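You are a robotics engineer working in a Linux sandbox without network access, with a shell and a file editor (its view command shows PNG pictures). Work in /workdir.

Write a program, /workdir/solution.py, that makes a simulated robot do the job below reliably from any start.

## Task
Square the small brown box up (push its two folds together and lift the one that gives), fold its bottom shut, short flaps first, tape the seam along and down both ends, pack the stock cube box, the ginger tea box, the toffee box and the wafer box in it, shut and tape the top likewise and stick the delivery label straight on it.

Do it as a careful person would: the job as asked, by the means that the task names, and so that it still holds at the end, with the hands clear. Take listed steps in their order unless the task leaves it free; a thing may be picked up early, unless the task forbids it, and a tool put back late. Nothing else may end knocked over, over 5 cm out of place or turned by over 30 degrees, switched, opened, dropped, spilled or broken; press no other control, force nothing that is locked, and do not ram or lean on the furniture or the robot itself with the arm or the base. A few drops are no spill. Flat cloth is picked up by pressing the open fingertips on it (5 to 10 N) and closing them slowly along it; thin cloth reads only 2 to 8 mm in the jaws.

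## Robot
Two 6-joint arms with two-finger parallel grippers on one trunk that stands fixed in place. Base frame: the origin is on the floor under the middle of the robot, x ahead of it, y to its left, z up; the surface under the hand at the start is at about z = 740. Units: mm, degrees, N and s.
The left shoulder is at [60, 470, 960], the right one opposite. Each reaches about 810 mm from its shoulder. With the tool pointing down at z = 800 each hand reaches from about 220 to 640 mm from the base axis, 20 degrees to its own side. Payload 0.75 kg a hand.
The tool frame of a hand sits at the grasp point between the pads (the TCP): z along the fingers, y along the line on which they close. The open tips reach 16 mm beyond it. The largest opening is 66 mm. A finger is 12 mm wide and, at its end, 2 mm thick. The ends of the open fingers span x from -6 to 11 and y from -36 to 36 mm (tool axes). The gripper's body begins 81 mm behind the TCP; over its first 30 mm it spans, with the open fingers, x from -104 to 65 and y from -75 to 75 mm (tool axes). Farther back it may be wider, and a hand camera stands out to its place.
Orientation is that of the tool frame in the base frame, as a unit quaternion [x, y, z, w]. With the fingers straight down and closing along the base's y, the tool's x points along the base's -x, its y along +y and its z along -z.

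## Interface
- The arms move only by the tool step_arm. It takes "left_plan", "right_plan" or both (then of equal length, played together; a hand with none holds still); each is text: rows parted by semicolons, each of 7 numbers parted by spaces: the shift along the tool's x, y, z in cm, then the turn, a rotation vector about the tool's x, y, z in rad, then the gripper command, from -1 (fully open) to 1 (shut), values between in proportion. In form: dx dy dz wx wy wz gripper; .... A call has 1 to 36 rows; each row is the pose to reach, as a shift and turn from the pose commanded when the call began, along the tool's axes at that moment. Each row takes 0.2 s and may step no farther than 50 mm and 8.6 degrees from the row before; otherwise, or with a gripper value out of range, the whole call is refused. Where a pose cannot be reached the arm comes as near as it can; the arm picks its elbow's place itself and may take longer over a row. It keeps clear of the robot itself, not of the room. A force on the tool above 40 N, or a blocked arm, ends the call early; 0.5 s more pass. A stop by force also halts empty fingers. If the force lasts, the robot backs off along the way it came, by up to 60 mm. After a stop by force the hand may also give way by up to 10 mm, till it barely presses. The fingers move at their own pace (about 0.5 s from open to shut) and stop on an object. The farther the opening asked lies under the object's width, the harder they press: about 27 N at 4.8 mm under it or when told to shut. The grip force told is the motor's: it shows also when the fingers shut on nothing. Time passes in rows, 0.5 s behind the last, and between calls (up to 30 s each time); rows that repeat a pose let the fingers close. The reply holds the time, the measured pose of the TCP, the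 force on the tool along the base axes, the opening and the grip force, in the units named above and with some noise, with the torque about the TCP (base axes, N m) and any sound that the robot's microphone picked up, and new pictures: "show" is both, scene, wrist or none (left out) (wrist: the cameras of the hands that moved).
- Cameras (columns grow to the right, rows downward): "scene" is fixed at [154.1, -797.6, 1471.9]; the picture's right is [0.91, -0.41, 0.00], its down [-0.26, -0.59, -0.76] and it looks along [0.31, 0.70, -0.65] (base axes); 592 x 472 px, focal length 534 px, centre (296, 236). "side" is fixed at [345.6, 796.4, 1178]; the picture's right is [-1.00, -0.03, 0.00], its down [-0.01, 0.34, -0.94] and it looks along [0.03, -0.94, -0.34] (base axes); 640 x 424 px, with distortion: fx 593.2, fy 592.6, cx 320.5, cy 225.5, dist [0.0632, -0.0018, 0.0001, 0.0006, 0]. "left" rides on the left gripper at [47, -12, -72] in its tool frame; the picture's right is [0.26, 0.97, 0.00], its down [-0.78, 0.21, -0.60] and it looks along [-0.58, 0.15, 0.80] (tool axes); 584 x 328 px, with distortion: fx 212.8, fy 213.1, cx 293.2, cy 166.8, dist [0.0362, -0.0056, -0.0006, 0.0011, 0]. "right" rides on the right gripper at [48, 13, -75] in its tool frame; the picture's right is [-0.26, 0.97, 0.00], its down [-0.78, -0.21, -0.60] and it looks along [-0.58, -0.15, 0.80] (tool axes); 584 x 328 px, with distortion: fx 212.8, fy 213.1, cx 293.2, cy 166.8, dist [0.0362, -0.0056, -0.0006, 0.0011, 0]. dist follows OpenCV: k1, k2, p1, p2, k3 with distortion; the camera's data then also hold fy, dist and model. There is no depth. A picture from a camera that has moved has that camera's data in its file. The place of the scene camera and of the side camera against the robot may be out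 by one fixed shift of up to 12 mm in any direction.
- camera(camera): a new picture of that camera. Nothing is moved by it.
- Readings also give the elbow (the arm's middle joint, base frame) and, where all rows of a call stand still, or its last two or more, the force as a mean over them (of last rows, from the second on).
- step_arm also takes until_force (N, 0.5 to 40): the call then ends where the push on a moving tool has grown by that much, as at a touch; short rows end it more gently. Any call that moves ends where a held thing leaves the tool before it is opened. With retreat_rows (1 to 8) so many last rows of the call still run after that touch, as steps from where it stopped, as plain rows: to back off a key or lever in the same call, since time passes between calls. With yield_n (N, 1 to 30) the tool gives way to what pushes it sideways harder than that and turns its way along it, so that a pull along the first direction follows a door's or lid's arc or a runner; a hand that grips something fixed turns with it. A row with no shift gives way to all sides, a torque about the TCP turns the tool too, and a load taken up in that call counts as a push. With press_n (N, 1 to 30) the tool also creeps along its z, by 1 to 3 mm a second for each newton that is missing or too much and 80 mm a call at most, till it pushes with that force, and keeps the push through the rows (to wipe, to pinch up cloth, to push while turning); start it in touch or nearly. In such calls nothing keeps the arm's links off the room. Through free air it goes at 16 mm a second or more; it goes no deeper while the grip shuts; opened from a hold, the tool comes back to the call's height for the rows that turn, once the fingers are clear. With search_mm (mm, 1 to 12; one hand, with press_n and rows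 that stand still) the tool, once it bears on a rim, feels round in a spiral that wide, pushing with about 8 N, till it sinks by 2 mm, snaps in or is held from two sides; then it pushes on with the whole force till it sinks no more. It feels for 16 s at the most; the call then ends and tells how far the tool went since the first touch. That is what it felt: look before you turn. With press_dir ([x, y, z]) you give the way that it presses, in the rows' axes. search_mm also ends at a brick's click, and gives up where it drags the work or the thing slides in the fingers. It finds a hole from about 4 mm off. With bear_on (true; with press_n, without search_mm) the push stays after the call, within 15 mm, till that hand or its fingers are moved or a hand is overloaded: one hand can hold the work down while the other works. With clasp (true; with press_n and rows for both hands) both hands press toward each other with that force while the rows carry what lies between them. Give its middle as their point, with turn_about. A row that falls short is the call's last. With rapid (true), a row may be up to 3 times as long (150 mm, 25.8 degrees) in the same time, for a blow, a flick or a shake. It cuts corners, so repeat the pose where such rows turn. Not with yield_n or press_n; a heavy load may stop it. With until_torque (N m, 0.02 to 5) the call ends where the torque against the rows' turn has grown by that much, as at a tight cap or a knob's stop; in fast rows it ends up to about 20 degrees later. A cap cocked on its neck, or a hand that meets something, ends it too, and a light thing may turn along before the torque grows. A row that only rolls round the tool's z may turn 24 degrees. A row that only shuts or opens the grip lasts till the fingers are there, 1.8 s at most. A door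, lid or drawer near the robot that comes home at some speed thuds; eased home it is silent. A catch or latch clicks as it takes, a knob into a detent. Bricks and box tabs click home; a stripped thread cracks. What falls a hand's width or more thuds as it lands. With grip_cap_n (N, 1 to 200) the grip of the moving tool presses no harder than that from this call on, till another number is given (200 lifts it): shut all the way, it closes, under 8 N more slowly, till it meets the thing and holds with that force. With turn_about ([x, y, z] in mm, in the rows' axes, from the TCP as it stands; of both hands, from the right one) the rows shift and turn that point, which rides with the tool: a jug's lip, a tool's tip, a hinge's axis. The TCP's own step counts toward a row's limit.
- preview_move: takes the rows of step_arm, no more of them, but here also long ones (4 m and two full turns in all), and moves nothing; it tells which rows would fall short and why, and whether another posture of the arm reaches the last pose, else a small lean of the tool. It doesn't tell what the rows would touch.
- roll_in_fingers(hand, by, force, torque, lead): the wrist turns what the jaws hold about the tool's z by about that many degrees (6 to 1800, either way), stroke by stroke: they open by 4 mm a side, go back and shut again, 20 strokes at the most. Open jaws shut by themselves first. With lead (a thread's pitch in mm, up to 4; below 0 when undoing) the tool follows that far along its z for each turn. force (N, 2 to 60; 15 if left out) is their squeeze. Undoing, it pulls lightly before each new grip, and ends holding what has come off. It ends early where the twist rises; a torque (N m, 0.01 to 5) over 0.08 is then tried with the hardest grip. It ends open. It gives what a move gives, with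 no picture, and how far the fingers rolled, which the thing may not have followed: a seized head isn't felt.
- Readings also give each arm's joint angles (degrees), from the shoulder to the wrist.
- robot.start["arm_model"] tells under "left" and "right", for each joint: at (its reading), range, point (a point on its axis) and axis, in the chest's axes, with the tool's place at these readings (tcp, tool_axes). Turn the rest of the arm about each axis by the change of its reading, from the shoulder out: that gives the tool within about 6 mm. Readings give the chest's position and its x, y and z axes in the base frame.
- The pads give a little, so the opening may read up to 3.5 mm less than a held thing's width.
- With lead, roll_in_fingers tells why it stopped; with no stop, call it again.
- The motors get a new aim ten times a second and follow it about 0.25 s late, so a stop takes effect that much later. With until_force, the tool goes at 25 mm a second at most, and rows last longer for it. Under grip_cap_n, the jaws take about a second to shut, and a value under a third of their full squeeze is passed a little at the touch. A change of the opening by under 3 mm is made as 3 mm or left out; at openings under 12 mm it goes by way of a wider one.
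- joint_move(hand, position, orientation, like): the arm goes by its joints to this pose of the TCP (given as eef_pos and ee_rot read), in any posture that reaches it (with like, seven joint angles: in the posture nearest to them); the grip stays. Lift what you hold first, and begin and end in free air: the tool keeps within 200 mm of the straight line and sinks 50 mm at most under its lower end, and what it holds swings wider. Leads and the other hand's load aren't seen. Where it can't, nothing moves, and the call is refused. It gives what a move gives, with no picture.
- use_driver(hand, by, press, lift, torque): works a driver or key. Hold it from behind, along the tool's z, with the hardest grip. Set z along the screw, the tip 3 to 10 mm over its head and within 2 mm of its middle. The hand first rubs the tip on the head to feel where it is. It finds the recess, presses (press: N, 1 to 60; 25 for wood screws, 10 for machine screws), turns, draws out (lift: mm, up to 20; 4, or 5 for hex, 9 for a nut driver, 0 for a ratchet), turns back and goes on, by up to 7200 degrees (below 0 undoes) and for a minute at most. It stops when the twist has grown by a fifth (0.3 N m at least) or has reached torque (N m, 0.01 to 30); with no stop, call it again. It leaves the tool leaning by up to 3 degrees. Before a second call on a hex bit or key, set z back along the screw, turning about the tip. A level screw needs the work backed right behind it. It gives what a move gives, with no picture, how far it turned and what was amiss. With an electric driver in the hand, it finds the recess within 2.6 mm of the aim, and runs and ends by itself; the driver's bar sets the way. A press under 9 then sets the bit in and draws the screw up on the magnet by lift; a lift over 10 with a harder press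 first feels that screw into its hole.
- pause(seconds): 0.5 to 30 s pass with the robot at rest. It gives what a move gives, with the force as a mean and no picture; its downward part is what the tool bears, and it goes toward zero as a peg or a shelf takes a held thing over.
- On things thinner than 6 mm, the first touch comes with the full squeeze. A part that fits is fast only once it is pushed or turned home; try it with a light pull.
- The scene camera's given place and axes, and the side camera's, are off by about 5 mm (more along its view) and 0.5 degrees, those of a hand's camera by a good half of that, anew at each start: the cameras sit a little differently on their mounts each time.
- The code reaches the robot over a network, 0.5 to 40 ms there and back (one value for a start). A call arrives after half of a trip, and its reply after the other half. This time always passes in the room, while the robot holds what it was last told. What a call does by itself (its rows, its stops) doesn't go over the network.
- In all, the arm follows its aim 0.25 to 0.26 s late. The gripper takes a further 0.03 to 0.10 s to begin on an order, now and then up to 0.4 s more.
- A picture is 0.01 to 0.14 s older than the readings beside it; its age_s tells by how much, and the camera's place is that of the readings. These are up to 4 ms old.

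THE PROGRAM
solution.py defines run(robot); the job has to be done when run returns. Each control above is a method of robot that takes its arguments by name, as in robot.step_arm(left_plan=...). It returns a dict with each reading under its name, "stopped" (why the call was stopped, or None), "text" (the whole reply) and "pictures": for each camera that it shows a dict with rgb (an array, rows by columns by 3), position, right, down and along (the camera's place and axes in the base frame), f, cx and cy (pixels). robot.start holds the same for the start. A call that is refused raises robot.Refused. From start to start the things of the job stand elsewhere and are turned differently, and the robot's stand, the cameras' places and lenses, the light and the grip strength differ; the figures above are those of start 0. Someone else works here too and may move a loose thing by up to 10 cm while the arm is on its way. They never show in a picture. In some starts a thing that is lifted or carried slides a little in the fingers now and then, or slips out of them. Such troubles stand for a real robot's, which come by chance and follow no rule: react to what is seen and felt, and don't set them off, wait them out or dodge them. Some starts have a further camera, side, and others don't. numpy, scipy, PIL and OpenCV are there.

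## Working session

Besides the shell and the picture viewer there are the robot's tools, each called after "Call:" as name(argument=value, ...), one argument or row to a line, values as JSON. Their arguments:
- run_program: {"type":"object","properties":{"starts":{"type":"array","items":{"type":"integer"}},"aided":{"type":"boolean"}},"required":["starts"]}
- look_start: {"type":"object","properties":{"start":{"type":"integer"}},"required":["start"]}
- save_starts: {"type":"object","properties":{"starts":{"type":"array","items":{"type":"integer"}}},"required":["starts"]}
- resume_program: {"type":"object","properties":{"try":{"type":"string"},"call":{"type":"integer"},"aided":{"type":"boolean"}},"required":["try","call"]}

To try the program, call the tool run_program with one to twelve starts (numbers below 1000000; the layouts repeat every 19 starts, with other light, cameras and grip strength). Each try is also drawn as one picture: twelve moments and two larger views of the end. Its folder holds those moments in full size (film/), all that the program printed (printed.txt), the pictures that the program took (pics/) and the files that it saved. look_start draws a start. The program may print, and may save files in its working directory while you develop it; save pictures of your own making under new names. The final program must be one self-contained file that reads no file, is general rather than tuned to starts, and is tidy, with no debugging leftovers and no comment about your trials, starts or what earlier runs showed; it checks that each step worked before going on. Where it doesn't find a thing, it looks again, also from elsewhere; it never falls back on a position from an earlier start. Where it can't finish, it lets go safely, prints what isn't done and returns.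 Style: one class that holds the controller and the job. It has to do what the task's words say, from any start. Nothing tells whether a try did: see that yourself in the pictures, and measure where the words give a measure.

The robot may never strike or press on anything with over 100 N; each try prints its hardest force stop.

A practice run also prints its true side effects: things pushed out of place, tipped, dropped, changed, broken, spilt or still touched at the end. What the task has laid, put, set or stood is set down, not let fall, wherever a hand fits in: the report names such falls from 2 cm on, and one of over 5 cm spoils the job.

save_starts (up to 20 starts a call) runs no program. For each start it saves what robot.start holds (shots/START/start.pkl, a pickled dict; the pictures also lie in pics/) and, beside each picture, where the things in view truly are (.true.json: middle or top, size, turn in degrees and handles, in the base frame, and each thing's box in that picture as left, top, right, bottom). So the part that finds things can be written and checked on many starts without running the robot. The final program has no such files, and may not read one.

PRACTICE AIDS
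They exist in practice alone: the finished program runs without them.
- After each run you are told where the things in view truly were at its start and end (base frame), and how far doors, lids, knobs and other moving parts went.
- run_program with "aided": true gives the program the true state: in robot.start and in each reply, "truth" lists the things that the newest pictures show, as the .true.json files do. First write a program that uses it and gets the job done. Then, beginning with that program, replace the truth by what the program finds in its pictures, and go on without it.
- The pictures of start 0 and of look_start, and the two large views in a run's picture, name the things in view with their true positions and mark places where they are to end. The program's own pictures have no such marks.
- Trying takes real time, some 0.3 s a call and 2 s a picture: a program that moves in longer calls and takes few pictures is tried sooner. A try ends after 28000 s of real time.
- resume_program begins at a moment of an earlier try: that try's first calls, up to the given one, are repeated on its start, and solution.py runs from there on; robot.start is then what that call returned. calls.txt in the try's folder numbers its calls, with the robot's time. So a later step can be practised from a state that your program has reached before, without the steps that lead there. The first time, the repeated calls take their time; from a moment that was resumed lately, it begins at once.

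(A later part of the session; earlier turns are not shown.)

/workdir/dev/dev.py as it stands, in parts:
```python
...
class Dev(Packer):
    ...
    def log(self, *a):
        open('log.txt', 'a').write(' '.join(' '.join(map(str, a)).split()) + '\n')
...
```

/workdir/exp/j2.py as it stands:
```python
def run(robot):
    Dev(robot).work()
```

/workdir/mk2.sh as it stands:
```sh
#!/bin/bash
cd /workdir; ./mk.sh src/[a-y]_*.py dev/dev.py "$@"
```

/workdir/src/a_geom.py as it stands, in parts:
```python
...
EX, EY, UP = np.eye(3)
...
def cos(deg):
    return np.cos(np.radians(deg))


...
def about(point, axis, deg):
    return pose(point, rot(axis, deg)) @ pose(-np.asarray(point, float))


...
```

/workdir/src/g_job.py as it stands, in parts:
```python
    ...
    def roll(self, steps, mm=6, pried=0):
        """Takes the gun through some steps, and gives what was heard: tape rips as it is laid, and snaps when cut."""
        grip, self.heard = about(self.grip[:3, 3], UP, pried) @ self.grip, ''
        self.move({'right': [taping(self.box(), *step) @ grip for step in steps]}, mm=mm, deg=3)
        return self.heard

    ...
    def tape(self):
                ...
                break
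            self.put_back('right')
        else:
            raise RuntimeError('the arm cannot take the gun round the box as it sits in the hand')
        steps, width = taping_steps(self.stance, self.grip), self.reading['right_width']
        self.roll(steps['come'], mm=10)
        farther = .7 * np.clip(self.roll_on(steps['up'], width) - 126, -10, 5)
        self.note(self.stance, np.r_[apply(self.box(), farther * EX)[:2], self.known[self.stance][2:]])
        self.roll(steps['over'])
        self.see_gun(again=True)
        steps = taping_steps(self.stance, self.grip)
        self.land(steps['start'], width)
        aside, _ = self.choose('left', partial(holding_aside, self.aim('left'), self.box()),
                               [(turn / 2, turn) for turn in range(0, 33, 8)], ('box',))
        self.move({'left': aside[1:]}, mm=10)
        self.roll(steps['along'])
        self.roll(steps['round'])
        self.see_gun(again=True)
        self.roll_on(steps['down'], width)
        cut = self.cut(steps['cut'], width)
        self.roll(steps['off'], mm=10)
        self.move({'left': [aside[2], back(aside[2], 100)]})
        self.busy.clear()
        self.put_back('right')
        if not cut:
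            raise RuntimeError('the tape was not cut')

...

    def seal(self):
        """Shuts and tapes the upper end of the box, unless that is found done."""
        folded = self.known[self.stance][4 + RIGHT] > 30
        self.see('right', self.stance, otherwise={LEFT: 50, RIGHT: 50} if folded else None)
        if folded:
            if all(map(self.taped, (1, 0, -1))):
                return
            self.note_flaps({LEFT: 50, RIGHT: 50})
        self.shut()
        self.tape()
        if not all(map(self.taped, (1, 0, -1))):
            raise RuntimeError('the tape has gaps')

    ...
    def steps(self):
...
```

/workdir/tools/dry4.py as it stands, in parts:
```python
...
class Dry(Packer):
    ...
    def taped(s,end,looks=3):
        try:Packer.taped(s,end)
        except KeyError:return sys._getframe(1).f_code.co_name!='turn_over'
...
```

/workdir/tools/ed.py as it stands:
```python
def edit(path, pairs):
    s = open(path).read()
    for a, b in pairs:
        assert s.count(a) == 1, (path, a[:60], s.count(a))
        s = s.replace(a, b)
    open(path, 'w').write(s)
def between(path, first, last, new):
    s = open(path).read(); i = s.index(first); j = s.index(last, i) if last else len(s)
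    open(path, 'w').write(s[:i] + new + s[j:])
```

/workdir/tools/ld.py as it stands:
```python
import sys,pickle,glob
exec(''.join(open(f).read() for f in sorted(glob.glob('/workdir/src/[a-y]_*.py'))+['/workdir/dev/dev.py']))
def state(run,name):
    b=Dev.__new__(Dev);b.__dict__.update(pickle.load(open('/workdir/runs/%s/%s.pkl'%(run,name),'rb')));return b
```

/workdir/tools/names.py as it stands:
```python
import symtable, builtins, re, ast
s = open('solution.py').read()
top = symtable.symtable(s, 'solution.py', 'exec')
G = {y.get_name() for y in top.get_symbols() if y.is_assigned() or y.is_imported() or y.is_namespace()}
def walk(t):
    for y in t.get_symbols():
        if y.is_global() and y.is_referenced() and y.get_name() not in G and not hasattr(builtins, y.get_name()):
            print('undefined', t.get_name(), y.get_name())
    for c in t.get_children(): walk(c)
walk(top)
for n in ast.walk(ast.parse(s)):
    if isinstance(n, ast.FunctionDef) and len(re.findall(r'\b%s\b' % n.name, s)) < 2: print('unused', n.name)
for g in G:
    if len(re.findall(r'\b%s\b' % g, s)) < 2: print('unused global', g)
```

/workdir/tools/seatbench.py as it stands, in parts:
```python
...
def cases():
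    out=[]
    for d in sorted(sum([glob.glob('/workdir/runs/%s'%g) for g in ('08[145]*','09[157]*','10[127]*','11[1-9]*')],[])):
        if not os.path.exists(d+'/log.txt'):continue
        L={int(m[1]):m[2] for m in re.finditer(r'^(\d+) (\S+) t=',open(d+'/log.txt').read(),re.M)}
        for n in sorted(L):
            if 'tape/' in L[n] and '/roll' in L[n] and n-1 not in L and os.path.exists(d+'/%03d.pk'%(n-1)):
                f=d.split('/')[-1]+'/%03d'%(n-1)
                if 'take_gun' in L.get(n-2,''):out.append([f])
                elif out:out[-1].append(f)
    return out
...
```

```bash
cd /workdir && cat tools/tapesheet.py; sed -n 1,30p tools/gsee.py
```

```text
"""contact sheet: the tape checks (bottom, top) and the last look at the label, from the pictures that a try took"""
import sys, glob, json, numpy as np, cv2
def row(d):
    shots = [(p, json.load(open(p[:-3] + 'json'))) for p in sorted(glob.glob(d + '/pics/*_right.png'))]
    out = []
    # a tape check has its target 22 degrees below the axis, 180..280 mm off; seam checks aim at the top's height
    def target(c, z):
        v = np.cos(np.radians(22)) * np.array(c['along']) + np.sin(np.radians(22)) * np.array(c['down'])
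        s = (z - c['position'][2]) / v[2]
        return np.array(c['position']) + s * v, s
    end = len(shots) - 2
    for top in (846, 920):
        found = None
        for k in range(end):
            for n in (1, 2, 3):
                for m in (1, 2, 3):
                    if k + n + m >= len(shots): continue
                    (a, sa), (b, sb), (c, sc) = target(shots[k][1], top - 21.5), target(shots[k + n][1], top), target(shots[k + n + m][1], top - 21.5)
                    if all(140 < s < 330 for s in (sa, sb, sc)) and 150 < a[0] - c[0] < 260 and np.linalg.norm((a + c) / 2 - b) < 60 and np.linalg.norm(b[:2] - [355, -120]) < 80:
                        if found is None or k > found[0]: found = (k, k + n, k + n + m)
        out = ([cv2.imread(shots[k][0])[110:, 130:460] for k in found] if found else [np.zeros((218, 330, 3), np.uint8)] * 3) + out
        end = found[0] - 25 if found else end
    out.append(cv2.imread(shots[-1][0])[:218, 130:460])
    im = np.hstack([cv2.resize(o, (260, 172), interpolation=cv2.INTER_AREA) for o in out])
    cv2.putText(im, d.split('start')[1], (2, 16), 0, .6, (0, 255, 255), 2)
    return im
dirs = [d for d in sorted(glob.glob('runs/%s_start*' % sys.argv[1])) if len(sys.argv) < 3 or d.split('start')[1] in sys.argv[2:]]
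for i in range(0, len(dirs), 6):
    cv2.imwrite('view/tape_%s_%d.png' % (sys.argv[1], i // 6), np.vstack([row(d) for d in dirs[i:i + 6]]))
# gsee.py run call...: finds the gun in these pictures, as if it had fallen
exec(open('/workdir/tools/ld.py').read())
def loadview(f):
    d=pickle.load(open(f,'rb'))
    class R: start=pickle.load(open('/workdir/shots/0/start.pkl','rb'))
    b=Packer(R); b.offset,b.base,b.mount,b.cast=d['offset'],d['base'],d['mount'],d['cast']
    r=dict(b.reading)
    for h in SIDE: r[h+'_joint angles']=np.insert(np.degrees(d['q'][h]),2,0); r[h+'_width']=d['width'][h]
    r['pictures']={d['cam']:d['p']}; b.reading=r; b.call=lambda *a,**k:r
    return b,b.picture(d['cam']),d
if __name__=='__main__':
    ims=[]
    for f in sys.argv[1:]:
        b,v,d=loadview('/workdir/runs/%s.pk'%f); t0=time.process_time()
        g=[g for rest in range(4) for g in b.spot([v],'tape gun',(100,-900),(850,-100),np.arange(0,360,20),rest)]
        if not g: print(f,'no guess'); continue
        x,sure=b.fit([v],'tape gun',g); t=[t for t in d['truth'] if t['name']==GUN]
        m=THINGS['tape gun']['model']; r=b.refine([v],m,x,np.array(THINGS['tape gun']['spread']))
        print(f,len(g),fmt(x),sure,r[1],r[2],'cover',[int(b.cover([v],m(b.search([v],m,[a for a in g if a[3]==k],[20,20,10,0])))) for k in range(4)],'true',[(fmt(a['centre']),a['yaw'],a['tilt']) for a in t],'cpu %.1f'%(time.process_time()-t0))
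        im=np.clip(np.exp(v['logs'])-12,0,255).astype(np.uint8); px,gr=b.drawn([v],m(x))
        for look in gr:
            for rows in gr[look]: cv2.polylines(im,[cv2.convexHull(px[0][rows].astype(np.int32))],True,(0,255,0),1)
        pal=np.random.default_rng(3).integers(0,255,(20,3)).astype(np.uint8)
        for n,c in dict(red=(255,0,0),tape=(160,90,0),card=(220,180,120),grey=(128,128,128),dark=(30,30,30),table=(90,110,160),white=(255,255,255),hidden=(80,0,80)).items(): pal[COLOURS.index(n)]=c
        ims.append(np.hstack([im,pal[v['colours']]]))
    cv2.imwrite('/workdir/view/a.png',np.vstack(ims)[...,::-1])
```

```bash
cd /workdir && grep -n "def taping(" -A14 src/b_ways.py; grep -n "roller" -B8 -A4 dev/dev.py | head -50; cat > tools/alongy.py <<'EOF'
# alongy.py globs: the roller's true place along the seam
import re,glob,sys,numpy as np
R=[]
for d in sorted(sum([glob.glob('/workdir/runs/%s'%g) for g in sys.argv[1:]],[])):
    try:L=open(d+'/log.txt').read().split('\n')
    except FileNotFoundError:continue
    cur=None;top=False;prev=None
    for l in L:
        if l.startswith('MARK 5 '):top=True
        m=re.match(r'(\d+) (\S+/roll)(?:/move)?:\d+ .* e\[(.*?)\] F\[(.*?)\] w([\d.]+).*phi (-?\d+) t(\d+) roller \[(.*?)\] fk \[(.*?)\] box \[(.*?)\]',l)
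        if m:
            r,f,b=[[int(float(a)) for a in m[k].split()] for k in (8,9,10)]
            if 'roll_on' not in m[2] and 'cut' not in m[2] and f[0]<-80 and prev and prev[1][0]>20 and prev[1][0]<70:
                cur=dict(d=d.split('/')[-1].replace('start',''),n=m[1],top=top,land=prev[0],end=r,fk=f,box=b,t=int(m[7]),phi=int(m[6]),res='',h='',on=1,rest=[],F=m[4]);R.append(cur)
            elif cur and cur['on']:
                cur['on']='cut' not in m[2];cur['h']+='|';cur['rest'].append(r[1])
            prev=r,f
        elif cur and cur['on'] and l.startswith('>') and 'heard' in l:cur['h']+='r'*l.count('rip')+'s'*l.count('snap')
        elif cur and l.startswith('TAPED') and len(cur['res'])<3 and 'F' not in cur['res']:cur['res']+=l.split()[2][0]
for c in R:print(c['d'],c['n'],'TOP' if c['top'] else 'bot','land',c['land'],'end',c['end'],'fk',c['fk'],'box',c['box'],'t',c['t'],'phi',c['phi'],c['rest'][:4],c['h'],c['res'])
for top in (0,1):
    a=np.array([[c['land'][1],c['end'][1],c['end'][0]] for c in R if c['top']==top]);print(top,len(a),a.mean(0).round(1),a.std(0).round(1))
EOF
python3 tools/alongy.py '11[2-4]*'
```

```text
146:def taping(B, x, z, slope, askew=0, heel=0):
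147-    """The gun's pose with its roller at x, z on the seam and its length sloping by so many degrees.
148-
149-    It is aimed a little to the left, as arm and jaws give way to the right.
150-    """
151-    R = rot(EX, -heel) @ axes(-EY, x=EX * cos(slope) - UP * sin(slope)) @ rot(EY, askew)
152-    return B @ pose([x, 3 + 4 * abs(cos(slope)), z] - R @ ROLLER, R)
153-
154-
155-def taping_steps(stance, grip):
156-    """The roller's steps: to the far end, up it, over the edge, along the seam, round, down the near end, cutting, off.
157-
158-    The jaws bear little twist, so on each end the gun points at the wall as nearly as table and stand allow.
159-    The more slanted the grip, the more askew the gun has to go round, or the wrist would come straight.
160-    """
119-            elif w[1] == 'wall': A.append(M[w[0]]); P.append(t['centre'])
120-            else: A.append(np.add(M[w[0]], [0, (51 if w[0] in ('front', 'back') else 47) * (1 if w[1] == 'top' else -1), 0])); P.append(t['pivot'])
121-        A, P = np.array(A, float), np.array(P, float)
122-        R = Rotation.align_vectors(P - P.mean(0), A - A.mean(0))[0].as_matrix()
123-        return pose(P.mean(0) - R @ A.mean(0), R)
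124-def gunpose(b):
125-    t = b.truth[GUN]; c = np.array(t['centre'], float); h = np.array(t['handles'], float).ravel()[:3] - c; Bi = inv(b.box())
126-    h = Bi[:3, :3] @ h; phi = math.degrees(math.atan2(h[2], -h[0])) + 11; zz = cos(t['tilt']); r = apply(Bi, c) + Rotation.align_vectors([unit(h), [0, -1, zz]], [unit([-88, -18, 0]), UP], weights=[10, 1])[0].apply(ROLLER)
127:    return 'phi %.0f t%.0f roller %s fk %s' % (phi, t['tilt'], fmt(r), fmt(apply(Bi @ b.at('right') @ inv(b.grip), ROLLER)))
128-def true_flat(T):
129-    loc = {'': (110, 0), ' left wall': (75, 0), ' back wall': (260, 0), ' right wall': (295, 0), ' left top flap': (75, 85), ' left bottom flap': (75, -85), ' right top flap': (295, 85), ' right bottom flap': (295, -85), ' front top flap': (110, 88.7), ' front bottom flap': (110, -88.7), ' back top flap': (260, 88.7), ' back bottom flap': (260, -88.7)}
130-    A = np.array([v for k, v in loc.items() if BOX + k in T]); B = np.array([T[BOX + k]['centre'][:2] for k in loc if BOX + k in T]); assert len(A) > 1
131-    a = A - A.mean(0); b = B - B.mean(0); R = rot(UP, math.degrees(math.atan2((a[:, 0] * b[:, 1] - a[:, 1] * b[:, 0]).sum(), (a * b).sum())))
112_222 183 bot land [52, -5, 66] end [-103, -6, 66] fk [-93, 10, 64] box [1, 5, 0] t 89 phi 97 [-8, -6, -1, -4] rrrr|||r|r| TTT
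112_222 488 TOP land [53, -4, 66] end [-96, -4, 66] fk [-94, 8, 64] box [1, -1, 0] t 90 phi 97 [-6, -5, -3, -5] rrrr|||r|r| TTT
112_247 166 bot land [51, 10, 66] end [-101, 10, 66] fk [-95, 9, 66] box [3, 5, 0] t 90 phi 96 [4, 4, 5, 6] rrrr|||r|r| TTT
112_247 453 TOP land [51, 10, 66] end [-99, 12, 66] fk [-95, 10, 66] box [1, 3, 0] t 90 phi 96 [6, 3, 6, 5] rrrr|||r|r| TTT
112_248 146 bot land [43, 9, 67] end [-104, -2, 66] fk [-94, 9, 64] box [1, 8, 0] t 90 phi 99 [3, 1, 5, 7] rrrr|||r|r| TTT
112_248 455 TOP land [49, 9, 66] end [-100, 8, 67] fk [-94, 11, 65] box [0, 3, 0] t 97 phi 96 [5, 3, 6, 5] rrrr|||r|||r|r| TTT
112_256 160 bot land [26, -5, 66] end [-122, -5, 59] fk [-105, -5, 54] box [-2, -12, 0] t 92 phi 102 [8, -1, -38, -45] rrrr|||r|||||s||| TTT
112_256 474 TOP land [42, -4, 66] end [-105, -4, 65] fk [-95, 9, 65] box [-5, -9, 0] t 90 phi 97 [-7, -8, -7, -5] rrrr|||r|s TTT
112_259 158 bot land [41, 3, 66] end [-111, -2, 65] fk [-97, 7, 57] box [2, -8, 0] t 91 phi 101 [12, 8, 5, 3] rrrr|||r||r|r|r| TTT
112_259 417 TOP land [51, -2, 66] end [-101, -11, 66] fk [-95, 8, 59] box [2, -8, 0] t 90 phi 98 [-8, -7, -5, -2] rrrr|||r|r| TTT
112_264 201 bot land [47, 11, 66] end [-103, 3, 66] fk [-94, 8, 62] box [-3, 2, 0] t 90 phi 97 [3, 1, 5, 5] rrrrr|||r|r| TTT
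112_264 496 TOP land [48, 12, 65] end [-101, 9, 65] fk [-95, 11, 63] box [-3, -1, 0] t 90 phi 96 [6, 6, 3, 7] rrrr|||r|r| TTT
112_267 144 bot land [47, 7, 66] end [-97, 2, 66] fk [-93, 8, 62] box [-2, 4, 0] t 91 phi 95 [-1, 2, 1, 2] rrrr|||r|r| TTT
112_267 439 TOP land [52, 8, 65] end [-102, 6, 67] fk [-93, 8, 63] box [-1, 3, 0] t 93 phi 96 [5, 3, 2, 4] rrrr|||r|r| TTT
112_268 330 bot land [49, -3, 66] end [-104, -11, 65] fk [-96, 8, 62] box [-2, -7, 0] t 90 phi 97 [-15, -10, -13, -13] rrrr|||r|r| TTT
112_273 168 bot land [50, -11, 66] end [-98, -11, 66] fk [-93, 10, 70] box [1, -13, 0] t 90 phi 96 [-16, -13, -9, -6] rrrr|||r|r| TF
112_273 472 TOP land [49, -10, 66] end [-104, -26, 66] fk [-96, 11, 68] box [1, -10, 0] t 91 phi 97 [-29, -25, -4, -4] rrrr|||r|r| TTT
112_275 160 bot land [44, -6, 66] end [-95, -8, 66] fk [-99, 5, 65] box [-5, -11, 0] t 90 phi 98 [-11, -9, -4, -5] rrrr|r||r|r| TTT
112_275 451 TOP land [44, 9, 67] end [-103, -1, 66] fk [-93, 12, 72] box [-4, -10, 0] t 95 phi 97 [6, -1, -12, -9] s|||||||||r|r||rr TF
112_275 529 TOP land [47, -8, 65] end [-102, -6, 66] fk [-95, 11, 67] box [-6, -12, 0] t 90 phi 97 [-10, -12, -9, -8] rrrr|||r|r| TTT
113_102 175 bot land [50, -6, 66] end [-100, -23, 66] fk [-94, 9, 67] box [-1, -5, 0] t 91 phi 96 [-21, -19, -1, 0] rrr|||rs|r| TF
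113_102 248 bot land [48, -8, 67] end [-99, -7, 66] fk [-92, 8, 66] box [0, -6, 0] t 90 phi 96 [-9, -9, -3, -2] rrrr|||r|r| TTT
113_102 536 TOP land [52, -5, 65] end [-100, -3, 65] fk [-94, 11, 67] box [-1, -7, 0] t 90 phi 96 [-11, -11, -3, -2] rrrr|||r|r| TTT
113_230 235 bot land [46, -3, 66] end [-100, -2, 66] fk [-93, 10, 65] box [-4, -10, 0] t 91 phi 97 [-3, -5, -2, -2] rrrr|||r|r| TTT
113_230 507 TOP land [48, -3, 66] end [-100, -3, 65] fk [-94, 11, 64] box [-3, -10, 0] t 90 phi 96 [-7, -6, -4, -2] rrrr|||r|r| TTT
113_249 261 bot land [51, -1, 66] end [-98, -4, 66] fk [-94, 7, 63] box [1, -2, 0] t 94 phi 96 [-1, 0, -3, -2] rrrrr|||r|r| TTT
113_249 529 TOP land [50, -1, 65] end [-98, -4, 66] fk [-94, 9, 62] box [1, -5, 0] t 91 phi 96 [-3, -3, 0, -1] rrrr|||r|r| TTT
113_256 159 bot land [44, -5, 66] end [-103, -12, 66] fk [-99, 2, 61] box [-4, -11, 0] t 90 phi 99 [-9, -7, -5, -8] rrrr|||r|r| TTT
113_256 479 TOP land [49, -6, 65] end [-105, -11, 65] fk [-95, 9, 64] box [-4, -10, 0] t 90 phi 97 [-10, -12, -7, -6] rrrr|||r|||rr|||r|rs| TTT
113_268 234 bot land [47, -5, 66] end [-104, -17, 66] fk [-94, 6, 63] box [-4, -8, 0] t 90 phi 98 [-18, -12, -15, -16] rrrrr|||r|r| TTT
113_268 498 TOP land [48, -3, 65] end [-101, -5, 67] fk [-93, 9, 63] box [-4, -7, 0] t 92 phi 96 [-8, -7, -11, -10] rrrr|||r|r| TTT
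113_275 158 bot land [45, -6, 66] end [-89, -6, 66] fk [-99, 0, 61] box [-2, -8, 0] t 89 phi 97 [-11, -7, -2, -2] rrrr|r||r|r| TTT
113_275 434 TOP land [49, -3, 65] end [-99, -4, 66] fk [-94, 8, 64] box [-2, -9, 0] t 90 phi 97 [-6, -6, -3, -3] rrrr|||r|r| TTT
113_7 186 bot land [51, -9, 65] end [-100, -10, 66] fk [-94, 8, 68] box [3, -9, 0] t 90 phi 97 [-11, -8, -2, -1] rrrr|||r|r| TTT
113_7 475 TOP land [51, -3, 66] end [-99, -15, 66] fk [-93, 10, 66] box [4, -7, 0] t 90 phi 97 [-8, -11, -11, -11] rrrr|||r|||r|||s|| TTT
114_248 146 bot land [49, 6, 66] end [-98, -10, 65] fk [-95, 7, 62] box [2, 7, 0] t 90 phi 98 [-10, -9, 9, 10] rrrr|||r|r| TTT
114_248 498 TOP land [52, 6, 66] end [-100, 1, 66] fk [-94, 8, 64] box [2, 6, 0] t 93 phi 96 [0, 1, 2, 5] rrrr|||r||r|r|| TTT
114_256 162 bot land [47, -6, 65] end [-98, -20, 66] fk [-97, 4, 61] box [-3, -12, 0] t 90 phi 99 [-14, -9, -6, -7] rrrr|||r|r| TTT
114_256 471 TOP land [50, -8, 65] end [-102, -19, 67] fk [-93, 10, 66] box [-3, -13, 0] t 91 phi 97 [-19, -19, -7, -3] rrrr|||r|| TTT
114_259 157 bot land [51, -9, 66] end [-100, -21, 66] fk [-93, 6, 59] box [3, -7, 0] t 90 phi 98 [-13, -10, -4, -5] rrrr|||r|| TTT
114_259 402 TOP land [53, -5, 66] end [-101, -15, 65] fk [-94, 9, 59] box [2, -9, 0] t 90 phi 99 [-7, -9, -6, -7] rrrr|||r|| TTT
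114_27 171 bot land [51, 14, 67] end [-96, 16, 66] fk [-95, 9, 66] box [3, -5, 0] t 95 phi 97 [13, 11, 4, 3] s|||r|r| TF
114_27 242 bot land [53, 1, 65] end [-96, 1, 66] fk [-94, 7, 62] box [4, -6, 0] t 90 phi 97 [-1, 0, 4, 3] rrrr|||r|r| TTT
114_27 526 TOP land [55, 1, 65] end [-96, 4, 66] fk [-94, 10, 62] box [3, -7, 0] t 90 phi 97 [0, 4, 1, 0] rrrr|||r|r| TTT
114_275 158 bot land [51, -4, 65] end [-97, -11, 67] fk [-101, 1, 60] box [0, -7, 0] t 90 phi 97 [-14, -13, -2, -2] rrrr|||r|rr| TTT
114_275 458 TOP land [50, -3, 66] end [-98, -4, 65] fk [-93, 11, 64] box [-1, -10, 0] t 90 phi 96 [-9, -7, -3, -1] rrrr|||r|r| TTT
114_7 170 bot land [49, -8, 65] end [-113, -23, 66] fk [-99, 6, 63] box [0, -6, 0] t 90 phi 100 [-13, -12, -5, -7] rrr|||rs|r| TTT
114_7 476 TOP land [50, -3, 66] end [-101, -12, 65] fk [-94, 9, 64] box [1, -9, 0] t 90 phi 97 [-11, -10, -3, -2] rrrr|||r|| TTT
0 25 [  -1.6   -7.2 -101.2] [7.  9.4 6.4]
1 23 [  -0.7   -4.7 -100.6] [6.3 9.  2.4]
```

```bash
cd /workdir && cat > /tmp/ay.py <<'EOF'
import sys,io,contextlib
for gl in (['08*','09*','10*','111*'],['11[2-4]*']):
    sys.argv=['x']+gl
    with contextlib.redirect_stdout(io.StringIO()):exec(open('/workdir/tools/alongy.py').read())
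    print(gl,len(R))
    for key in ('land','end'):
        H={}
        for c in R:
            y=c[key][1]-c['box'][1];h=c['h'].split('|')
            bad='S' if 's' in h[0] or 'r' not in h[0] else 's' if 's' in ''.join(h[1:4]) else '.'
            H.setdefault(y//2*2,[]).append(bad)
        print(key,' '.join('%d:%s'%(y,''.join(sorted(H[y]))) for y in sorted(H)))
    for c in R:
        h=c['h'].split('|')
        if 's' in ''.join(h[:4]) or 'r' not in h[0] or c['res'][:2]=='TF':print('  ',c['d'],c['n'],c['top'],c['land'],c['end'],c['box'],c['t'],c['h'],c['res'])
EOF
python3 /tmp/ay.py; ./lg 114_start27 164 171 | cut -c1-220;  ./lg 112_start275 444 451 | cut -c1-220
```

```text
['08*', '09*', '10*', '111*'] 179
land -12:... -10:. -8:... -6:....... -4:.... -2:...........S 0:...................................s 2:........................................................SSS 4:.....................................S 6:............SS 8:..
end -14:. -12:.. -10:..... -8:....... -6:.... -4:.........S -2:............S 0:................................. 2:..............................................Ss 4:.................................SSS 6:................. 8:.. 10:S
   083_60 235 False [49, -9, 65] [-110, -13, 65] [0, -11, 0] 89 rrrrrs||r|r|r|rr TTF
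   084_91 271 False [52, -10, 66] [-95, -9, 66] [2, -11, 0] 90 rrrr|s||r|r| TTT
   085_104 472 True [47, -6, 65] [-103, -7, 66] [-9, -12, 0] 91 ||||||||||| F
   085_104 551 True [47, -6, 66] [-102, -6, 65] [-4, -11, 0] 91 ||||||||||| F
   085_104 651 True [48, -7, 66] [-99, -6, 65] [-10, -9, 0] 90 ||||||||||| F
   085_104 726 True [47, -7, 66] [-100, -5, 65] [-4, -10, 0] 91 ||||||||||| F
   085_104 803 True [48, -4, 66] [-101, -1, 66] [-6, -11, 0] 92 ||||||||||| 
   091_114 173 False [50, 6, 66] [-98, 5, 66] [0, 1, 0] 90 rrrr|||r|r| TF
   095_223 416 True [50, 1, 66] [-100, 3, 66] [-1, -2, 0] 90 rrrr|||r|r| TF
   097_228 440 True [54, 9, 66] [-94, 10, 65] [3, 2, 0] 90 rrrr|||r|r| TF
   102_253 210 False [42, -7, 66] [-109, -8, 66] [-8, -5, 0] 90 rrrrs||r|r||rr TTF
['11[2-4]*'] 48
land -10:. -4:. -2:...ss 0:..... 2:...... 4:............ 6:............ 8:.. 10:. 12:. 18:SS
end -18:.ss -16:. -14:. -12:. -10:.. -8:.. -6:... -4:..... -2:...... 0:.. 2:..... 4:..... 6:...... 8:..S 10:.. 20:S
   112_273 168 False [50, -11, 66] [-98, -11, 66] [1, -13, 0] 90 rrrr|||r|r| TF
   112_275 451 True [44, 9, 67] [-103, -1, 66] [-4, -10, 0] 95 s|||||||||r|r||rr TF
   113_102 175 False [50, -6, 66] [-100, -23, 66] [-1, -5, 0] 91 rrr|||rs|r| TF
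   114_27 171 False [51, 14, 67] [-96, 16, 66] [3, -5, 0] 95 s|||r|r| TF
   114_7 170 False [49, -8, 65] [-113, -23, 66] [0, -6, 0] 90 rrr|||rs|r| TTT
164 tape/roll:2185 R [606 -275 946] e[-1 0 -4] F[0 0 -2] w21.8 phi 150 t89 roller [139 4 16] fk [135 5 13] box [1 -5 0]
165 roll_on/roll:2185 R [593 -271 947] e[5 -9 -2] F[13 -4 -6] w21.8 phi 149 t90 roller [127 2 16] fk [123 5 12] box [1 -5 0]
> 165 heard: rip
166 roll_on/roll:2185 R [598 -275 960] e[5 -9 -5] F[5 -2 -7] w21.8 phi 155 t90 roller [128 -1 46] fk [122 4 46] box [1 -5 0]
> 166 heard: rip
167 tape/roll:2185 R [508 -209 1107] e[1 1 -5] F[6 1 -4] w21.8 phi 108 t88 roller [109 -2 77] fk [105 2 75] box [4 -5 0]
> 167 heard: rip
169 land/roll:2185 R [429 -160 1114] e[-1 -1 15] F[4 1 5] w21.8 phi 96 t95 roller [51 14 67] fk [54 8 66] box [4 -5 0]
170 seal/tape:2242 L [409 -74 934] e[3 -8 41] F[4 -3 22]
171 tape/roll:2185 R [307 -78 1114] e[0 -2 14] F[2 1 4] w21.8 phi 97 t95 roller [-96 16 66] fk [-95 9 66] box [3 -5 0]
> 171 heard: snap
444 tape/roll:2157 R [626 -292 880] e[-1 0 2] F[-5 1 -2] w21.8 phi 150 t90 roller [129 -5 21] fk [135 5 19] box [-5 -10 0]
445 roll_on/roll:2157 R [615 -289 880] e[6 -12 2] F[10 -5 -7] w21.8 phi 148 t91 roller [122 -7 17] fk [126 6 17] box [-5 -10 0]
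> 445 heard: rip
446 roll_on/roll:2157 R [621 -291 897] e[4 -8 2] F[-4 -1 -1] w22.1 phi 155 t91 roller [121 -7 52] fk [124 6 55] box [-5 -10 0]
> 446 heard: rip
447 tape/roll:2157 R [533 -220 1034] e[0 0 -4] F[6 0 -5] w21.8 phi 109 t94 roller [96 5 70] fk [106 2 76] box [-4 -10 0]
449 land/roll:2157 R [461 -165 1047] e[1 -1 22] F[4 1 6] w21.8 phi 97 t96 roller [44 9 67] fk [53 12 74] box [-4 -10 0]
450 seal/tape:2210 L [439 -66 860] e[7 -8 40] F[-3 4 18] w65.8 btf 53
451 tape/roll:2157 R [340 -79 1045] e[1 -1 19] F[2 1 3] w21.8 btf 48 phi 97 t95 roller [-103 -1 66] fk [-93 12 72] box [-4 -10 0]
> 451 heard: snap
```

```bash
cd /workdir && diff bak/src110/b_ways.py src/b_ways.py; python3 tools/alongy.py '10*' '111*' | egrep '_(248|256|259|268|273|275|102|27|7|222|247|264|267|249|230) ' | cut -c1-150; python3 tools/alongy.py '08*' '09*' | egrep '_(102|27|7|230) ' | cut -c1-150; cat tools/rolly.py
```

```text
147c147,150
<     """The gun's pose with its roller at x, z on the seam and its length sloping by so many degrees."""
---
>     """The gun's pose with its roller at x, z on the seam and its length sloping by so many degrees.
> 
>     It is aimed a little to the left, as arm and jaws give way to the right.
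>     """
149c152
<     return B @ pose([x, 1, z] - R @ ROLLER, R)
---
>     return B @ pose([x, 3 + 4 * abs(cos(slope)), z] - R @ ROLLER, R)
102_247 166 bot land [52, 7, 65] end [-98, 8, 65] fk [-97, 8, 66] box [4, 1, 0] t 90 phi 96 [-1, -2, 2, 5] rrrr|||r|r| TTT
102_247 453 TOP land [53, 12, 66] end [-97, 11, 65] fk [-94, 10, 67] box [2, 3, 0] t 90 phi 96 [-1, -3, 2, 1] rrrr|||r|r| TTT
102_248 230 bot land [48, 4, 66] end [-105, -3, 66] fk [-97, -1, 62] box [0, 6, 0] t 89 phi 97 [-4, -7, -14, -14] rrrr|||||||s|||| TTF
102_248 318 bot land [47, 1, 65] end [-104, -3, 66] fk [-95, 3, 64] box [-1, 5, 0] t 90 phi 96 [-4, -7, -5, -4] rrrr|||r|r| TTT
102_248 637 TOP land [51, 4, 66] end [-100, 3, 66] fk [-93, 5, 64] box [0, 2, 0] t 90 phi 96 [-2, -7, -5, -7] rrrr|||r|r| TTT
102_249 217 bot land [49, -5, 66] end [-96, -1, 65] fk [-91, 6, 62] box [0, 2, -1] t 91 phi 96 [-6, -5, -8, -6] rrrrr|||r|r| TTT
102_249 486 TOP land [53, -1, 65] end [-98, -2, 66] fk [-92, 6, 62] box [0, -7, 0] t 90 phi 96 [-5, -9, -6, -6] rrrr|||r|r| F
107_256 157 bot land [44, -10, 67] end [-94, -10, 66] fk [-100, 0, 60] box [-3, -10, 0] t 90 phi 98 [-14, -14, -10, -10] rrrr|r||r|||r|rs| TTT
107_256 478 TOP land [49, -7, 66] end [-98, -8, 66] fk [-93, 6, 63] box [-2, -9, 0] t 93 phi 96 [-10, -10, -13, -10] rrrr|||r|r| TTT
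107_259 158 bot land [48, 0, 66] end [-109, -12, 66] fk [-96, 4, 57] box [2, -8, 0] t 90 phi 101 [-1, -2, -8, -10] rrrrr|||r|||r|r| TTT
107_259 415 TOP land [49, -4, 66] end [-102, -15, 66] fk [-95, 5, 58] box [2, -9, 0] t 91 phi 98 [-10, -15, -9, -8] rrrr|||r|r| TTT
107_264 210 bot land [45, 7, 67] end [-98, 5, 65] fk [-93, 6, 63] box [-2, 2, 0] t 90 phi 96 [0, -2, 0, 1] rrrr|||r|r| TTT
107_264 530 TOP land [51, 10, 66] end [-97, 8, 65] fk [-93, 9, 63] box [-1, 3, 0] t 90 phi 95 [2, 1, 5, 2] rrrr|||r|r| TTT
111_267 143 bot land [53, 3, 65] end [-94, -3, 66] fk [-95, 6, 63] box [2, 5, 0] t 90 phi 96 [-11, -10, -4, -5] rrrr|||r|r| TTT
111_267 455 TOP land [53, 4, 65] end [-97, -1, 67] fk [-92, 9, 65] box [1, 4, 0] t 93 phi 96 [-5, -8, -15, -14] rrrr||||||||||| TTF
111_267 538 TOP land [56, 6, 66] end [-97, 1, 66] fk [-95, 7, 65] box [2, 4, 0] t 91 phi 95 [-3, -4, 0, 1] rrrr|||r|r| TTT
111_268 236 bot land [44, -7, 64] end [-104, -15, 65] fk [-93, 6, 62] box [-5, -1, -1] t 89 phi 98 [-22, -18, -19, -22] rrr||||||||||| TTF
111_268 322 bot land [44, -9, 65] end [-107, -18, 65] fk [-95, 4, 64] box [-6, -8, 0] t 90 phi 98 [-23, -20, -21, -22] rrrr||||||||||| TTF
111_268 431 bot land [46, -11, 66] end [-106, -16, 66] fk [-96, 4, 63] box [-5, -6, 0] t 90 phi 97 [-20, -20, -20, -23] rrrr|||r|r| TTT
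111_268 739 TOP land [45, -4, 66] end [-103, -10, 66] fk [-95, 7, 64] box [-4, -9, 0] t 91 phi 96 [-14, -17, -20, -17] rrrr|||r|r| TTT
111_273 229 bot land [48, -10, 66] end [-107, -17, 67] fk [-96, 7, 69] box [-2, -7, 0] t 96 phi 97 [-19, -18, -11, -10] rrrr|||r|r| TTT
111_273 505 TOP land [50, -9, 66] end [-101, -9, 65] fk [-94, 8, 66] box [0, -8, 0] t 90 phi 96 [-14, -4, -12, -12] rrrr|||r|r| F
111_275 160 bot land [43, -9, 66] end [-95, -10, 67] fk [-99, 0, 63] box [-6, -11, 0] t 89 phi 98 [-18, -18, -12, -12] rrrr|r||r|r| TTT
111_275 444 TOP land [42, -8, 66] end [-103, -9, 65] fk [-94, 7, 66] box [-6, -12, 0] t 90 phi 96 [-15, -16, -16, -15] rrrr|||r|r| TTT
091_102 154 bot land [50, -10, 66] end [-99, -9, 67] fk [-94, 6, 67] box [1, -7, 0] t 90 phi 96 [-16, -8, -9, -11] rrrr|||r|r| TTT
091_102 443 TOP land [53, -7, 66] end [-96, -5, 66] fk [-93, 8, 66] box [2, -7, 0] t 90 phi 96 [-14, -16, -8, -8] rrrr|||r|r| TTT
097_230 228 bot land [47, -6, 66] end [-98, -6, 65] fk [-92, 7, 63] box [-2, -6, 0] t 90 phi 97 [-10, -10, -6, -6] rrrr|||r|r| TTT
097_230 494 TOP land [48, -4, 66] end [-101, -2, 65] fk [-96, 9, 62] box [-1, -5, 0] t 90 phi 97 [-13, -14, -7, -7] rrrr|||r|r| TTT
import glob,re,sys,numpy as np
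rows=[]
for f in sorted(glob.glob('runs/*/log.txt')):
    run=f.split('/')[1]
    if not run[:3].isdigit() or int(run[:3])<int(sys.argv[1]): continue
    cur=[]
    L=open(f).read().split('\n')
    for i,l in enumerate(L):
        m=re.search(r'^(\d+) .*?([a-z_]+/(?:<genexpr>/)?roll)(?:/move)?:\d+.*roller \[([^\]]*)\] fk \[([^\]]*)\] box \[([^\]]*)\]',l)
        if m:
            v=[np.array(m[k].split(),float) for k in (3,4,5)]
            phi=float(re.search(r'phi (-?\d+)',l)[1]); t=float(re.search(r'phi -?\d+ t(-?\d+)',l)[1])
            cur.append((int(m[1]),m[2],phi,t,*v))
            if m[2]=='tape/roll' and len(cur)>1 and 'cut' in cur[-2][1]:
                rows.append((run,cur)); cur=[]
        if l.startswith('TROUBLE'): cur=[]
out=[]
for run,c in rows:
    far=[r for r in c if r[1]=='roll_on/roll' and r[2]>100]; near=[r for r in c if r[1]=='roll_on/roll' and r[2]<60]
    land=[r for r in c if r[1]=='land/roll']; cut=[r for r in c if 'cut' in r[1]]
    if not(far and near and land): continue
    al=c[[k for k,r in enumerate(c) if r is land[-1]][0]+1]
    rr=[far[0],land[-1],al,near[0],near[-1],cut[0]]
    print(run,c[0][0],' true y',' '.join('%4.0f'%r[4][1] for r in rr),' fk y',' '.join('%4.0f'%r[5][1] for r in rr),' box',far[0][6],near[0][6],'n',len(far)//2,len(near)//2,len(cut),'t',' '.join('%3.0f'%r[3] for r in rr))
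    out.append([r[4][1] for r in rr]+[r[5][1] for r in rr])
out=np.array(out); print(len(out)); print(out.mean(0).round(1)); print(out.std(0).round(1))
```

```bash
cd /workdir && grep -n "heard" src/*.py dev/dev.py tools/dry4.py; sed -n 45,85p src/c_ctrl.py; sed -n 60,80p dev/dev.py
```

```text
src/c_ctrl.py:65:        self.heard = ''
src/c_ctrl.py:246:        """Calls one of the robot's controls, and keeps its readings and what was heard."""
src/c_ctrl.py:250:        self.heard += ''.join(line for line in reply['text'].split('\n') if line.startswith('heard'))
src/g_job.py:536:        """Takes the gun through some steps, and gives what was heard: tape rips as it is laid, and snaps when cut."""
src/g_job.py:537:        grip, self.heard = about(self.grip[:3, 3], UP, pried) @ self.grip, ''
src/g_job.py:539:        return self.heard
tools/dry4.py:13:        r=dict(s.reading);r['text']='clock';r['stopped']=None;n=0;s.n+=1;s.heard='rip snap'
        self.cast = {}
        self.dazzled = {h for h in SIDE if np.percentile(robot.start['pictures'][h]['rgb'], 65) > 230}
        # Control: wanted joint readings, their last direction, a correction, and the pose last commanded.
        self.wanted = {h: self.joints(h) for h in SIDE}
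        self.way = {h: np.zeros(6) for h in SIDE}
        self.trim = {h: np.zeros(6) for h in SIDE}
        self.load = {h: np.zeros(4) for h in SIDE}
        self.command = {h: forward(h, q - lag(h, q, 0, self.load[h])) for h, q in self.wanted.items()}
        self.opening = {h: OPEN for h in SIDE}
        self.adrift = set()
        # The room: each thing's numbers and blocks, balls round what each hand holds, and the hands that are at work.
        self.known = {}
        self.stance = 'flat'
        self.table = None
        self.solids = {'stand': [block(pose(), [-200, -800, 700], [STAND, 800, 836])],
                       'shoulders': [block(pose(p), [-90, -90, -150], [ahead, 90, top])
                                     for p in SHOULDER.values() for ahead, top in ((80, 50), (108, -70))]}
        self.held = {h: np.zeros((0, 4)) for h in SIDE}
        self.holding = {}
        self.busy = set()
        self.heard = ''
        # The job: the places of box, gun and label, how gun and label are held, what is packed and what has fallen.
        self.bench = self.filling = self.gun_home = self.laid = self.grip = self.pinch = None
        self.seat = SEAT
        self.packed, self.dropped = {}, {}
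        self.setbacks = 0

    # -------------------------------------------------------------- where the arms are

    def joints(self, hand):
        return np.radians(np.delete(self.reading[hand + '_joint angles'], 2))

    def tool(self, hand, q):
        return shifted(forward(hand, q + self.offset[hand]), self.base[hand])

    def at(self, hand):
        return self.tool(hand, self.joints(hand))

    def aim(self, hand):
        return self.tool(hand, self.wanted[hand])

                if ref is None: ref = now
            self.truth[t['name']] = dict(t, n=self.n, ref=ref)
        if control == 'step_arm': self.tell(self.where(), [h[0] for h in SIDE if h + '_plan' in a], moved)
        elif control != 'camera': self.tell(self.where(), a.get('hand', 'r')[0], moved)
        else:
            if moved: self.tell('camera', '', moved)
            self.shot = r['pictures'][a['camera']]
            pickle.dump(dict(p=self.shot, cam=a['camera'], q={h: self.joints(h) for h in SIDE}, truth=r.get('truth'), offset=self.offset, base=self.base, mount=self.mount, cast=self.cast, known=self.known, stance=self.stance, where=self.where(), width={h: self.reading[h + '_width'] for h in SIDE}), open('%03d.pk' % self.n, 'wb'))
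        for line in r['text'].split('\n'):
            k = line.split(':')[0]
            if not (k.startswith(('left_', 'right_', 'chest', 'clock', 'taken', 'stops so far')) or 'allow a turn' in k): self.log('  >', self.n, line[:250])
        return r
    def rows(self, hand, path):
        pickle.dump((self.n + 1, hand, np.array(path), self.joints(hand)), open('paths.pkl', 'ab'))
        return Packer.rows(self, hand, path)
    def mark(self, name):
        d = {k: v for k, v in self.__dict__.items() if k not in ('robot', 'shot')}
        d['reading'] = {k: v for k, v in self.reading.items() if k != 'pictures'}
        pickle.dump(d, open('m%s.pkl' % name, 'wb')); self.log('MARK', name, 'call', self.n, 't=%.0f' % self.reading['clock'])
    def snap(self, cam):
        self.call('camera', camera=cam)
```

```bash
cd /workdir && cat > /tmp/e.py <<'EOF'
exec(open('tools/ed.py').read())
edit('src/g_job.py',[
('''        grip, self.heard = about(self.grip[:3, 3], UP, pried) @ self.grip, \'\'
''','''        grip, before = about(self.grip[:3, 3], UP, pried) @ self.grip, len(self.heard)
'''),
('''        return self.heard
''','''        return self.heard[before:]
'''),
('''        self.roll(steps['over'])
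''','''        self.heard = \'\'
        self.roll(steps['over'])
'''),
('''        cut = self.cut(steps['cut'], width)
''','''        self.torn = 'snap' in self.heard
        cut = self.cut(steps['cut'], width)
'''),
('''    def seal(self):
''','''    def sealed(self):
        return not self.torn and all(map(self.taped, (1, 0, -1)))

    def seal(self):
'''),
('''            if all(map(self.taped, (1, 0, -1))):
''','''            if self.sealed():
'''),
('''        if not all(map(self.taped, (1, 0, -1))):
''','''        if not self.sealed():
'''),
])
edit('src/c_ctrl.py',[('''        self.setbacks = 0
''','''        self.setbacks, self.torn = 0, False
''')])
edit('src/b_ways.py',[('''    It is aimed a little to the left, as arm and jaws give way to the right.''','''    On the box's ends it is aimed a little to the left, as arm and jaws give way to the right.'''),
('3 + 4 * abs(cos(slope))','1 + 6 * cos(slope) ** 2')])
EOF
python3 /tmp/e.py; sed -n 1,30p tools/dry4.py | cut -c1-240
```

```text
# dry4.py starts...: the whole job, kinematic only
import sys,os
os.environ['OMP_NUM_THREADS']=os.environ['OPENBLAS_NUM_THREADS']='1'
exec(open('/workdir/tools/ld.py').read())
LAY=pickle.load(open('/workdir/tools/layouts.pkl','rb'))
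class Dry(Packer):
    def __init__(s,st):
        class R:
            class Refused(Exception):pass
            start=pickle.load(open('/workdir/shots/%d/start.pkl'%st,'rb'))
        Packer.__init__(s,R);s.st=st;s.out=[];s.n=0;s.pics=0
    def call(s,control,**a):
        r=dict(s.reading);r['text']='clock';r['stopped']=None;n=0;s.n+=1;s.heard='rip snap'
        for h in SIDE:
            r[h+'_joint angles']=np.insert(np.degrees(s.wanted[h]),2,0)
            if h+'_plan' in a:
                f=sys._getframe(4);r[h+'_width']=s.opening[h] or (f.f_locals['width'] if f.f_code.co_name=='take' else r[h+'_width'] if h in s.holding else 2.4)
                A=np.array([[0]*7]+[[float(v) for v in x.split()] for x in a[h+'_plan'].split(';')]);n=len(A)
                Rr=Rotation.from_rotvec(A[:,3:6]);d=np.linalg.norm(np.diff(A[:,:3],axis=0),axis=1).max()*10;t=np.degrees((Rr[:-1].inv()*Rr[1:]).magnitude()).max()
                if d>50 or t>8.6: s.out.append('STEP %s %.0f %.1f %s'%(h,d,t,f.f_code.co_name))
        r['clock']+=.2*n+.3;s.reading=r;return r
    def play(s,paths,**o):
        for h,p in paths.items():
            if not len(p):continue
            if len(paths)==1:
                g=s.arm_gap(h,np.array(p)).min()
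                if g<float(os.environ.get('G',-9)):s.out.append('ARMS %s %.0f'%(s.caller(),g))
            ig=('box','table','arm',sys._getframe(2).f_locals.get('name'),sys._getframe(3).f_locals.get('name'));c=s.clearance(h,np.array(p),ig,max(s.opening[h],s.reading[h+'_width']*(h in s.holding))).min()
            if c<0 and not s.caller().startswith('peel'):s.out.append('HIT %s %s %.0f'%(s.caller(),min((n for n in s.solids if n not in ig),key=lambda n:s.clearance(h,np.array(p),[m for m in s.solids if m!=n]+['table','arm']).min())[:6],c))
        return Packer.play(s,paths,**o)
```

```bash
cd /workdir && python3 - <<'EOF'
p='tools/dry4.py';s=open(p).read()
s=s.replace("s.heard='rip snap'","s.heard+='rip'+' snap'*any(f.name=='cut' for f in __import__('traceback').extract_stack(limit=9))");open(p,'w').write(s)
EOF
python3 tools/names.py; awk 'length>120' src/*.py; timeout 500 python3 tools/dry4.py 1 4 16 9 2>&1 | cut -c1-220
rm -rf bak/src115 && cp -r src bak/src115 && ./mk2.sh exp/j2.py
```

```text
unused run
unused __init__
unused global run
1 t1062 n337 p69 cpu20 | bench [355 -130 -34]; slide-turn_over
4 t1106 n354 p71 cpu31 | bench [345 -130 -37]; fill [370 -205 0]; slide-turn_over
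16 t1184 n382 p76 cpu80 | bench [385 -130 -37]; fill [400 -235 6]; waf->[383 200]; r sto[533 33 -9 0 -24 23 -1]; take_gun:2176 r m-3(e15 c28); slide-turn_over; put:1505 r m3(e5 c2)
9 t1080 n347 p71 cpu20 | bench [355 -130 -34]; sto->[288 80]; slide-turn_over
```

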